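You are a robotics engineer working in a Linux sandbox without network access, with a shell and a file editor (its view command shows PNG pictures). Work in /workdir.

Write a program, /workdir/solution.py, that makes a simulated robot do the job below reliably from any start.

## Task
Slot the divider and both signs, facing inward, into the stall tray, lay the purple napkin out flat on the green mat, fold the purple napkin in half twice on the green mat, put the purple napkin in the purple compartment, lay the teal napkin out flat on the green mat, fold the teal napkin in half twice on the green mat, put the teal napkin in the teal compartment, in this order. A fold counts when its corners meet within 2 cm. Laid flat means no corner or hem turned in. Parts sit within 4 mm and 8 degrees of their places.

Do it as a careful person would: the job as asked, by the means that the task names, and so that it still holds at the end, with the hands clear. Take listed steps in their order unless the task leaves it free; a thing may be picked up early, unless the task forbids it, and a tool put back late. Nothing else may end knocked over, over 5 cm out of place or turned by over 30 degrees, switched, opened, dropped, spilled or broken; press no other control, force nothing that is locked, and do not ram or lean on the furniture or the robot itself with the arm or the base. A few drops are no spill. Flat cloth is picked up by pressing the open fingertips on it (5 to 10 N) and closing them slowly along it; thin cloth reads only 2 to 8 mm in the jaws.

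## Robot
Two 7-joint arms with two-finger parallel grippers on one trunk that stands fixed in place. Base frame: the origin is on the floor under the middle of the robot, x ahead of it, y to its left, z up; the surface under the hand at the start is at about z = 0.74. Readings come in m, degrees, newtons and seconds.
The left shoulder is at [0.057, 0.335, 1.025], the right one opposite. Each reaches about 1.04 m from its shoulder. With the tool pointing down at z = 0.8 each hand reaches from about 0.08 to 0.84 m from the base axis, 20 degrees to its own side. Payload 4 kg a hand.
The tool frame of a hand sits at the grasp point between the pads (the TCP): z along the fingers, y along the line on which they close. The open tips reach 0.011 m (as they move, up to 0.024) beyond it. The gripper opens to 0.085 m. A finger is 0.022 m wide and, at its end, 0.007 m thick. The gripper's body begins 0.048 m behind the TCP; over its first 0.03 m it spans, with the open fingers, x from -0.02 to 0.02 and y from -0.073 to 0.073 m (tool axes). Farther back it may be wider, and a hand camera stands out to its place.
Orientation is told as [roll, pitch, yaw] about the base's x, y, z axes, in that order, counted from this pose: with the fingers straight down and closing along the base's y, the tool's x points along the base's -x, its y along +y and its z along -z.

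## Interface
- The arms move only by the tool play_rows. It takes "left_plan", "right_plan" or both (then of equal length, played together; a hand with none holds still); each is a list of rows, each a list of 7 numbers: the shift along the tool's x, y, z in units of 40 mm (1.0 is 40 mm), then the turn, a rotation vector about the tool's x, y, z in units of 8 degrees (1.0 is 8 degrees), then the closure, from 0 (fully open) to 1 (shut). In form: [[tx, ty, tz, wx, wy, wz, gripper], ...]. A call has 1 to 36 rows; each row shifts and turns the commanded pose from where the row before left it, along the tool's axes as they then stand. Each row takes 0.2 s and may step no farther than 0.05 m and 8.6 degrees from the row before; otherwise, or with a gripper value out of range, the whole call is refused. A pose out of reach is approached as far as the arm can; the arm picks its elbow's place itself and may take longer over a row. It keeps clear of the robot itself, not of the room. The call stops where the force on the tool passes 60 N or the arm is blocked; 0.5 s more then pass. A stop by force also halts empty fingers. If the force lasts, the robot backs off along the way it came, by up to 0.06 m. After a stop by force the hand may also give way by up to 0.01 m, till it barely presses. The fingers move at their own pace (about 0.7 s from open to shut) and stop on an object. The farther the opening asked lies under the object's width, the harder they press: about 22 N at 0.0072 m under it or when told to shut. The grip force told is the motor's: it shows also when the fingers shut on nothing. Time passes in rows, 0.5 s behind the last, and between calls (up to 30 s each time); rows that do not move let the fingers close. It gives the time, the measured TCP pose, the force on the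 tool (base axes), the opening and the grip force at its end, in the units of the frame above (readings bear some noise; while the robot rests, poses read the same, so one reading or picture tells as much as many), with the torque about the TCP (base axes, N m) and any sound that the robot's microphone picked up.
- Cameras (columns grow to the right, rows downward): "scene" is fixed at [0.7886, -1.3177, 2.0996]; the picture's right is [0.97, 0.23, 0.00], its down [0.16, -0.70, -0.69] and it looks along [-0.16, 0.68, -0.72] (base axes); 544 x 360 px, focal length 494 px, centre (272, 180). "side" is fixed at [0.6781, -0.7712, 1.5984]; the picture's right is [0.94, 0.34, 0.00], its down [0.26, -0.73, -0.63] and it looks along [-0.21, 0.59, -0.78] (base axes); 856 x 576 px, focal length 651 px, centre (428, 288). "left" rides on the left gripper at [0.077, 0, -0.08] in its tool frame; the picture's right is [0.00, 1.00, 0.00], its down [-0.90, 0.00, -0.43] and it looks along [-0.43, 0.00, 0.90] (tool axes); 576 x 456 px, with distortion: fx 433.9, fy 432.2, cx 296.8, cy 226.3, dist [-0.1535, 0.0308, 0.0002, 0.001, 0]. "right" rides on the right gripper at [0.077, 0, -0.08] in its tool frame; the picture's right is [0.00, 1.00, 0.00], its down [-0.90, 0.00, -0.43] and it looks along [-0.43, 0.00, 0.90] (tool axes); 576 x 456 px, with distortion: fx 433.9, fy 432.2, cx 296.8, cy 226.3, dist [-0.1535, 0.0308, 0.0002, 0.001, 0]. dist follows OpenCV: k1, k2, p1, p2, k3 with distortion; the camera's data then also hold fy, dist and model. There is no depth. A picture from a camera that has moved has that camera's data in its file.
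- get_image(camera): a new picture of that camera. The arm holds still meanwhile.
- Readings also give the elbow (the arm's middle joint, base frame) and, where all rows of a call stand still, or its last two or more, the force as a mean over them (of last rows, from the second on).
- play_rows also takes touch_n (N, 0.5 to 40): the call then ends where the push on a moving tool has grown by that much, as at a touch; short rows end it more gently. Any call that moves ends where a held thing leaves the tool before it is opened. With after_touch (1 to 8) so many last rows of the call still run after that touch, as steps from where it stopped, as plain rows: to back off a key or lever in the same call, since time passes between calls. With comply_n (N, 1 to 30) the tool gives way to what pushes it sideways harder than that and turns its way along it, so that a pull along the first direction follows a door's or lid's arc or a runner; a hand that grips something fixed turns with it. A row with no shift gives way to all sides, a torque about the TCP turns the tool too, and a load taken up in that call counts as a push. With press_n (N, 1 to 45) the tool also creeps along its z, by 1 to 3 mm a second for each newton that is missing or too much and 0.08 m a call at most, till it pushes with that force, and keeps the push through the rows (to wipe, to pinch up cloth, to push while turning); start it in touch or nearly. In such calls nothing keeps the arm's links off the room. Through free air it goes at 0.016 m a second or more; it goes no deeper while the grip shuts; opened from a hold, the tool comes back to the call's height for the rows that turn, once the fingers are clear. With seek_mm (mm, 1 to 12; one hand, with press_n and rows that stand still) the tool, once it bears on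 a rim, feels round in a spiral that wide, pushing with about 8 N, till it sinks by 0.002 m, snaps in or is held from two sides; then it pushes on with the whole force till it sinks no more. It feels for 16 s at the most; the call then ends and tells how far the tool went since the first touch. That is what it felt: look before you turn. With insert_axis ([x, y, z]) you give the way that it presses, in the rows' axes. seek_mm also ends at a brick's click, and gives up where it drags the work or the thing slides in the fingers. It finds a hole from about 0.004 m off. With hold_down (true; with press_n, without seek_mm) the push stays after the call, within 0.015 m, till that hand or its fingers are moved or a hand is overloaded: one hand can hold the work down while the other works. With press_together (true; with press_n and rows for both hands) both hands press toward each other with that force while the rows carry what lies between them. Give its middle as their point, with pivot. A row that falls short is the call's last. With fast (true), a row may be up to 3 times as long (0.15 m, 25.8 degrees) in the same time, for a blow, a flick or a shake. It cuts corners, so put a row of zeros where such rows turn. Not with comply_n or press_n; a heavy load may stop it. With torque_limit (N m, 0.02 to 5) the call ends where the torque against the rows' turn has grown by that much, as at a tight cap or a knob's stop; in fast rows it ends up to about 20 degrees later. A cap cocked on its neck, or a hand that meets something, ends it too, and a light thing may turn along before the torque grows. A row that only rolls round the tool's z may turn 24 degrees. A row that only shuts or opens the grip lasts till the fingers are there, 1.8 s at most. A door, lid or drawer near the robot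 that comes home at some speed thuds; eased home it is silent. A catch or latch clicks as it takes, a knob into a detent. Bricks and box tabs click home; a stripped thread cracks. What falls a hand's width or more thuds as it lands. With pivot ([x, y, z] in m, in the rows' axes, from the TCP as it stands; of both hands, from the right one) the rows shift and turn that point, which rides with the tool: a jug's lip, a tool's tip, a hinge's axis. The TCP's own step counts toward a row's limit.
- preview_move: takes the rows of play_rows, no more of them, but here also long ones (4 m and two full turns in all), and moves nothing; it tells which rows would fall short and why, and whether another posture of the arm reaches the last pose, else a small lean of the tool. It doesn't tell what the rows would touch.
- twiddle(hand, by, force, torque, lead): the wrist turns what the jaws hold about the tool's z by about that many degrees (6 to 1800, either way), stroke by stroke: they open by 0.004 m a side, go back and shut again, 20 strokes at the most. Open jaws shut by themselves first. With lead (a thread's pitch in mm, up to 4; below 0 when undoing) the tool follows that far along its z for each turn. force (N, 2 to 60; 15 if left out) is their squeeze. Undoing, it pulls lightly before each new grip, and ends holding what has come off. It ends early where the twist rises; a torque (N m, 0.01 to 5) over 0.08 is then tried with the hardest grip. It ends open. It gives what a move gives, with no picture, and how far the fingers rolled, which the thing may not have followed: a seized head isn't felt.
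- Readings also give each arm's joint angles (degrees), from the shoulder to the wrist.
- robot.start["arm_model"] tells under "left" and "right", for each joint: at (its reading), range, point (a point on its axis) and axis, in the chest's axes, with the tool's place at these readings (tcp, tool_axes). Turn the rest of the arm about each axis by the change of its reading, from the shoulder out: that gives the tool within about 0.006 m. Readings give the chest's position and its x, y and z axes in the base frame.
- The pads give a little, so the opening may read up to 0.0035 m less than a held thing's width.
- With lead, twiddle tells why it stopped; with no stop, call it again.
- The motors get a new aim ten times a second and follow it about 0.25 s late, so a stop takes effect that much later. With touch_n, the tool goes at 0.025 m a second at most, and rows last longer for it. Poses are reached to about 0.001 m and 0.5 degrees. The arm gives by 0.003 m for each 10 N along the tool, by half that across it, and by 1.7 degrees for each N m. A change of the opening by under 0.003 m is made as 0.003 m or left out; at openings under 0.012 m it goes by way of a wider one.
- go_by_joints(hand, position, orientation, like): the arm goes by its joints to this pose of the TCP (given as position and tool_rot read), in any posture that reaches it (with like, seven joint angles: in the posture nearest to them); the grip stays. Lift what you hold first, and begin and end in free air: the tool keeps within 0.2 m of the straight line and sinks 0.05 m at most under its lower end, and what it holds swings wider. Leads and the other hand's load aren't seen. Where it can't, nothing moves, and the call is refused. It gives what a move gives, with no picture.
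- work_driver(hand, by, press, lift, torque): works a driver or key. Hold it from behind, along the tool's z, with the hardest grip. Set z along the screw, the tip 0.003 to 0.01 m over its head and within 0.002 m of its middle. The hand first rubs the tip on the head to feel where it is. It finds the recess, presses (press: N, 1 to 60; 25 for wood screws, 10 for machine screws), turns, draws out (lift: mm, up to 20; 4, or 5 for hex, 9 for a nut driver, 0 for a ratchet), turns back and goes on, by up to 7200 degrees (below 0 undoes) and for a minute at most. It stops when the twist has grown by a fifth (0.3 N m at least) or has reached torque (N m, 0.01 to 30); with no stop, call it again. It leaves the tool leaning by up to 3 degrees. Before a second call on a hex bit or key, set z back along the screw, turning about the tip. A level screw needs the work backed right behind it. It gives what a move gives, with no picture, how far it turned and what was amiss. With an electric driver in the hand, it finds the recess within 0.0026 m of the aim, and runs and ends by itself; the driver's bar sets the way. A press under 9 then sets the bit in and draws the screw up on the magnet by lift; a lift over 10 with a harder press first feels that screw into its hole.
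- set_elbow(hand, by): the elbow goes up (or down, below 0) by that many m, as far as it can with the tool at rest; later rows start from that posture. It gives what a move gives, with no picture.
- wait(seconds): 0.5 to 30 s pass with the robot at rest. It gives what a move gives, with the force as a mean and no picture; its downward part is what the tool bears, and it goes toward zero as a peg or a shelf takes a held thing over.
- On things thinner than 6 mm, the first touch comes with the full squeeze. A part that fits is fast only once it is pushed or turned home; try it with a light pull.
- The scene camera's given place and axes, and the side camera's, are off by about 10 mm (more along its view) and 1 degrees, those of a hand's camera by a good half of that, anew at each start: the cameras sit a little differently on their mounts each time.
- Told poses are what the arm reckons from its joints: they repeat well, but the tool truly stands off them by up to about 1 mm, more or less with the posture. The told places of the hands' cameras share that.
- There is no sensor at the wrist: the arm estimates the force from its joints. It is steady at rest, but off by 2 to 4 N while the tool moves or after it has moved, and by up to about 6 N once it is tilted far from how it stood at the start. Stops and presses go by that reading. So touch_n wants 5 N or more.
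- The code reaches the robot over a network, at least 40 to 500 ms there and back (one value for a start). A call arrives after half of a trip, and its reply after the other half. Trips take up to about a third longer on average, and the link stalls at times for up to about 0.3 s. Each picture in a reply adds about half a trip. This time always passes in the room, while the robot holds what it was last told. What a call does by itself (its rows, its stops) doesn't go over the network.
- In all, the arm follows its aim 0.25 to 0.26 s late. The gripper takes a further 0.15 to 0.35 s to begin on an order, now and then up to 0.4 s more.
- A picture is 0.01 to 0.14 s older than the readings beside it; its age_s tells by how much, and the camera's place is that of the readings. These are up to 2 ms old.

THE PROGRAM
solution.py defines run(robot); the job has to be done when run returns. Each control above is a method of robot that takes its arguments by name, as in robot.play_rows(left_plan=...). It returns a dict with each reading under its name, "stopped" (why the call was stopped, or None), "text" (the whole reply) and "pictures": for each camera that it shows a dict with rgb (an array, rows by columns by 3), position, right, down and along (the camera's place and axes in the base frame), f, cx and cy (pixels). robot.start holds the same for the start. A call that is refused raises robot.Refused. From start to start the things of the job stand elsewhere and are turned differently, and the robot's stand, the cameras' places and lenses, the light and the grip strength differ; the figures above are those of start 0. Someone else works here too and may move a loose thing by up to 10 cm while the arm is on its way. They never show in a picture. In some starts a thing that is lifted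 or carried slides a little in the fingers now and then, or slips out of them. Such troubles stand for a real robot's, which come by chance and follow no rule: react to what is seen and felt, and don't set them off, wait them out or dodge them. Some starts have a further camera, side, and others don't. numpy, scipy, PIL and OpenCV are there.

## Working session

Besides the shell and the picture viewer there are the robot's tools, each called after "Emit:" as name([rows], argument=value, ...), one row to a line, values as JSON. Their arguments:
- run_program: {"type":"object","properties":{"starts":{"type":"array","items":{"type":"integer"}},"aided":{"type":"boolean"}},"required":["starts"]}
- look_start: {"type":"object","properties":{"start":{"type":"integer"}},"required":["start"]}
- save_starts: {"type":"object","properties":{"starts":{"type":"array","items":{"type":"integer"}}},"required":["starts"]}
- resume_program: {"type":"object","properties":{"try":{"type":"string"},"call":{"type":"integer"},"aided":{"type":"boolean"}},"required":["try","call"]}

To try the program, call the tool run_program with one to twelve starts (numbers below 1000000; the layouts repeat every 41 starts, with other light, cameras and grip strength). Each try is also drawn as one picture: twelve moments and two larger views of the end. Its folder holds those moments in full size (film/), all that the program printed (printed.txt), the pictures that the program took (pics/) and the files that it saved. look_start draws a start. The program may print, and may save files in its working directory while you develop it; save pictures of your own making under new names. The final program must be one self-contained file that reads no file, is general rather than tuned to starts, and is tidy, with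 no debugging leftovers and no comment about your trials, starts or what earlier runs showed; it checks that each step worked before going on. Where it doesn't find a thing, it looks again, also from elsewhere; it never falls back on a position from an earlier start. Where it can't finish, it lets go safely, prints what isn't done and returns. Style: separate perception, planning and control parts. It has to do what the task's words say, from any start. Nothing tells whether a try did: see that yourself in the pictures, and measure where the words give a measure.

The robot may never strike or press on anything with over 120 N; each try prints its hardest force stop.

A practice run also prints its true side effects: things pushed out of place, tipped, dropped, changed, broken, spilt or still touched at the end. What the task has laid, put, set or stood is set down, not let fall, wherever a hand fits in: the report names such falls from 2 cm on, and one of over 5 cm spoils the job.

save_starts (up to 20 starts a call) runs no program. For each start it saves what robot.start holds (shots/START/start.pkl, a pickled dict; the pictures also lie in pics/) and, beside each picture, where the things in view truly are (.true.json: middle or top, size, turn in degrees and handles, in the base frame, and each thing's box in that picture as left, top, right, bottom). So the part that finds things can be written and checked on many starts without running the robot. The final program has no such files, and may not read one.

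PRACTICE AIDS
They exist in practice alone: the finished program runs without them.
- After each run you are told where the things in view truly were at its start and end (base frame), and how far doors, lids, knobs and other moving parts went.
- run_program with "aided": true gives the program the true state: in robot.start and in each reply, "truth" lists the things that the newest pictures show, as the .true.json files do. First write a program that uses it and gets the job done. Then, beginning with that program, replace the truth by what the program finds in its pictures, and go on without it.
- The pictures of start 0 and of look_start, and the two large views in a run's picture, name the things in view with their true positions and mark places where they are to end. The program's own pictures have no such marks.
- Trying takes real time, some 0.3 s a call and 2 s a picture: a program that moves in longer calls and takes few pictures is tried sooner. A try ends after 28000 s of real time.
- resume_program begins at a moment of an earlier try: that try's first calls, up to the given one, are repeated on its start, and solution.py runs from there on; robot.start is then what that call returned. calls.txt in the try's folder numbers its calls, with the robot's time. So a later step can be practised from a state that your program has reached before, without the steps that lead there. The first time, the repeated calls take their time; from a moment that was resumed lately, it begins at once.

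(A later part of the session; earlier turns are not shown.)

View /workdir/sheet1.png

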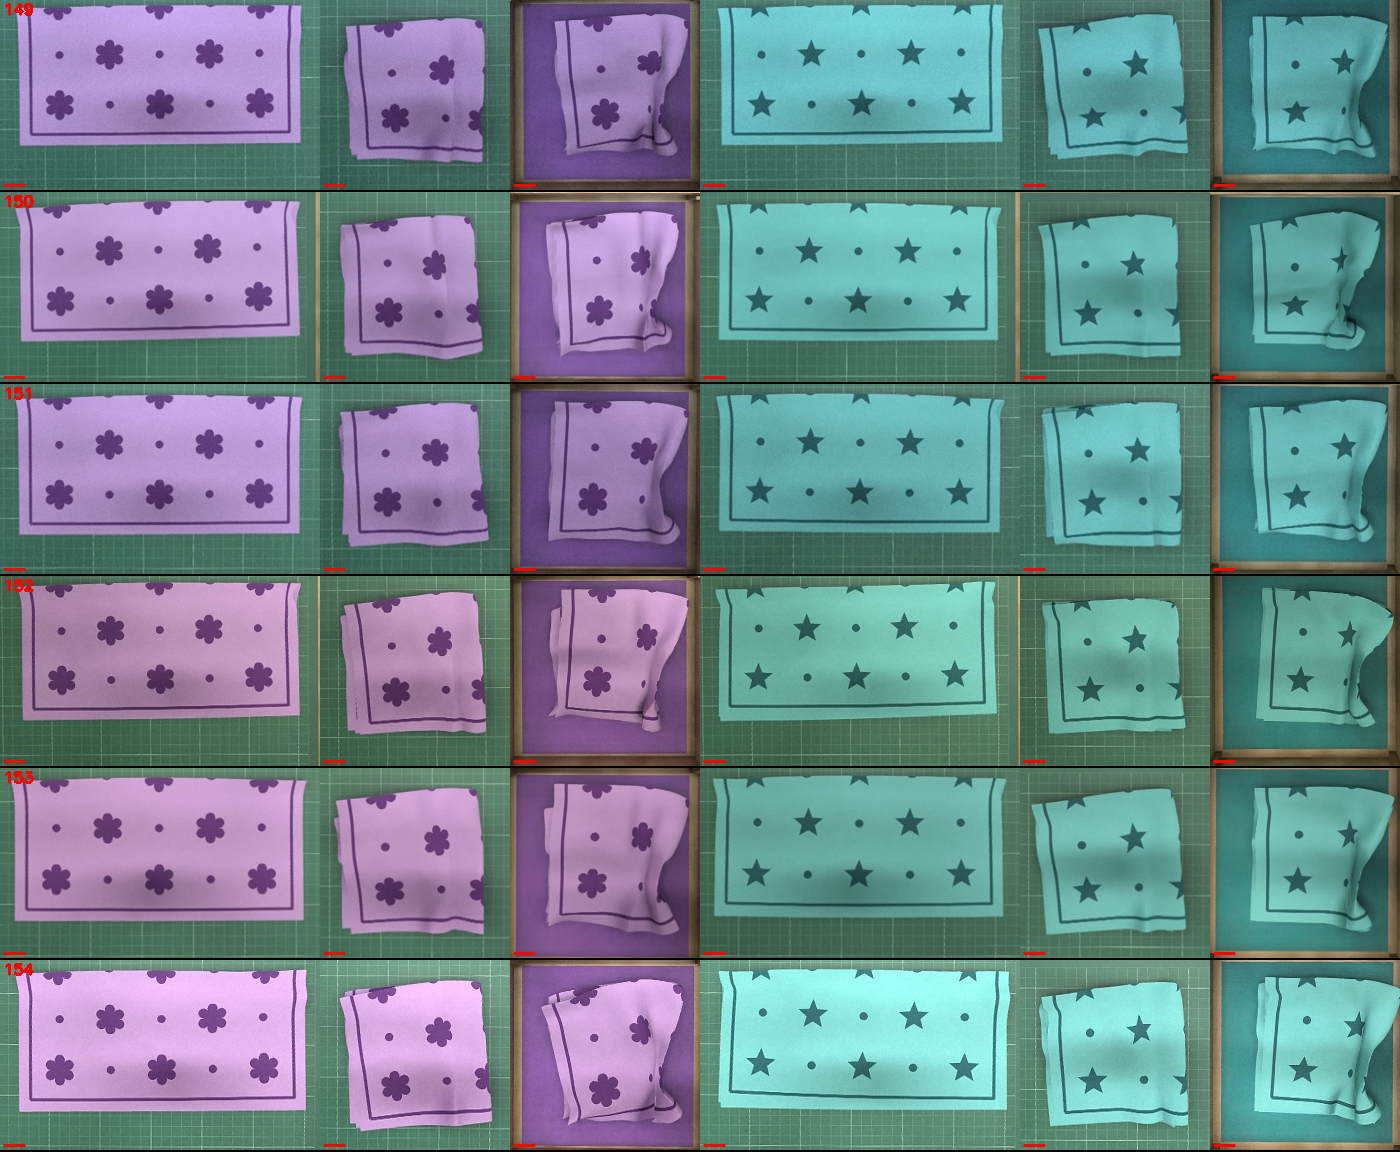

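View /workdir/sheet2.png

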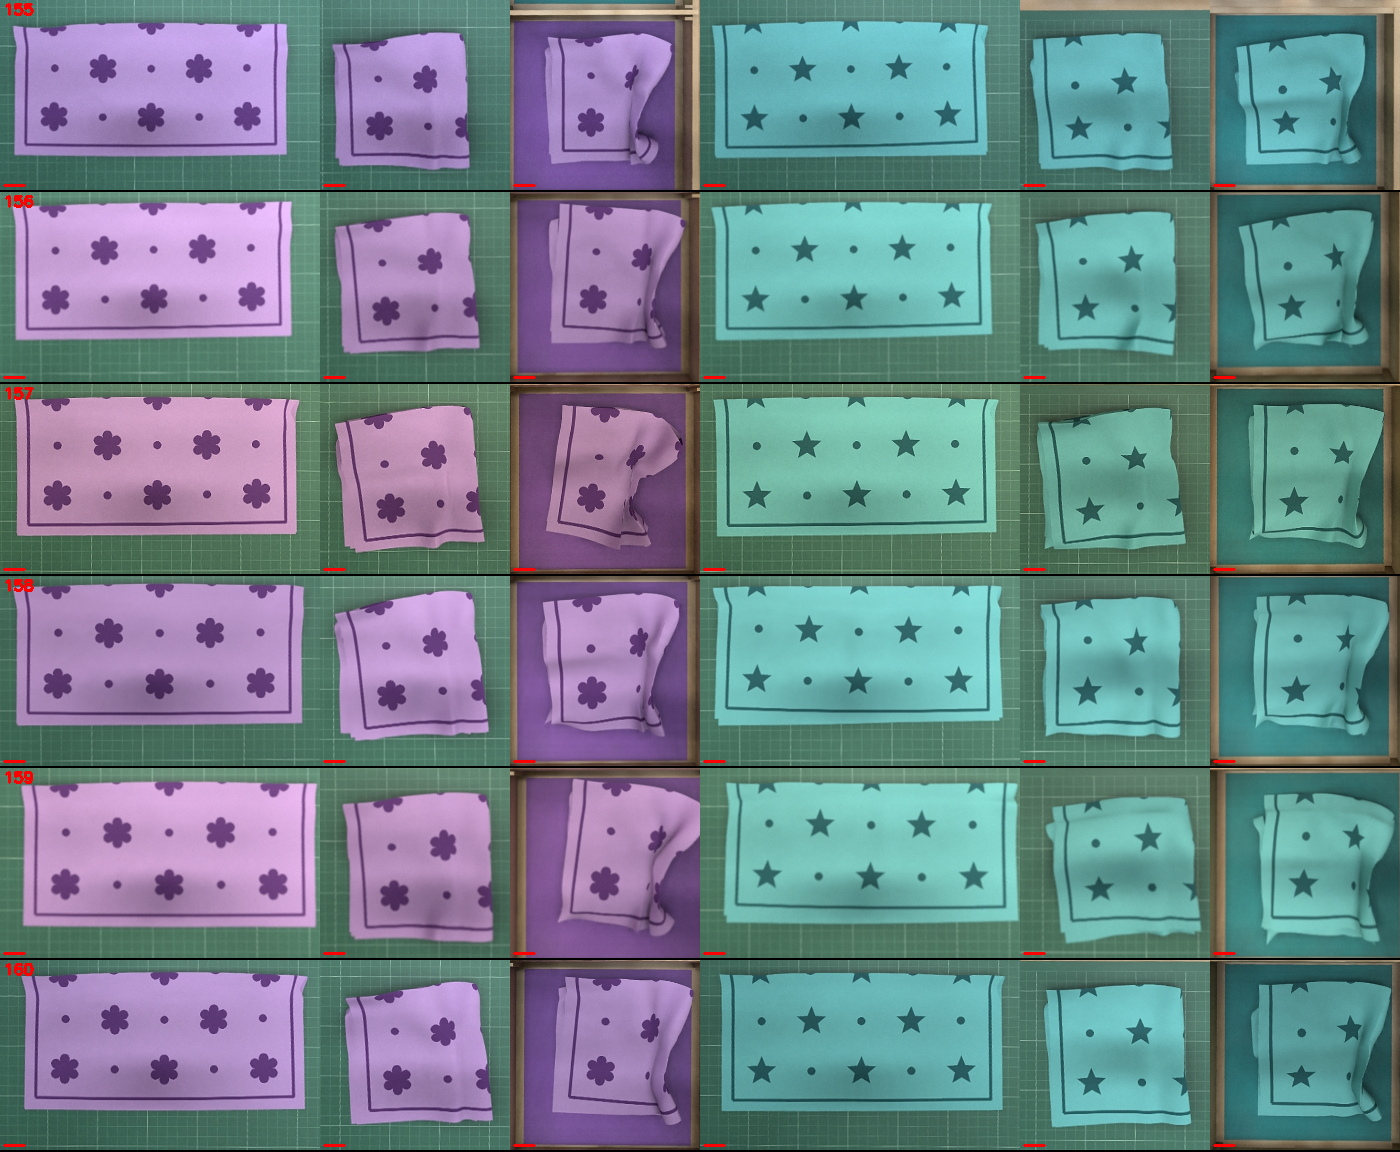

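View /workdir/runs/068_start156/film.png

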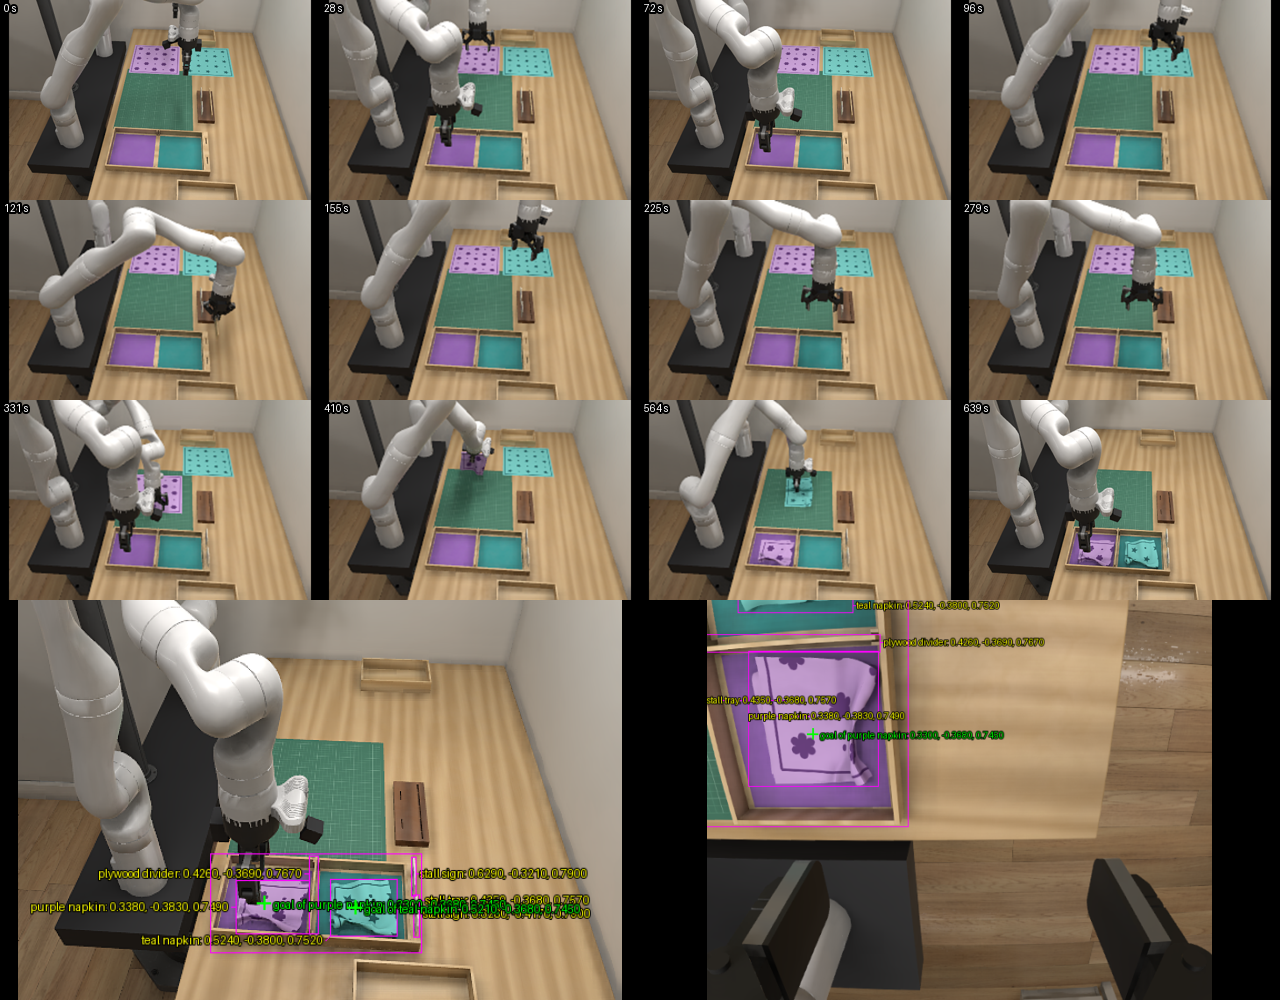

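```bash
cd /workdir && cmp solution.py cand_068.py && echo identical && python -m py_compile solution.py && echo compiles && wc -l solution.py && grep -nE "open\(|pickle|truth|np\.load|imread|imwrite|\.save\(" solution.py; grep -nE "^(import|from) " solution.py; grep -niE "#.*(trial|start [0-9]|earlier run|debug|todo)" solution.py; true
```

```text
identical
compiles
2105 solution.py
7:from contextlib import suppress
8:from dataclasses import dataclass, replace
9:from functools import partial
10:from itertools import chain, product
12:import cv2
13:import numpy as np
14:from scipy.ndimage import gaussian_filter1d
15:from scipy.optimize import least_squares
16:from scipy.spatial.transform import Rotation
```

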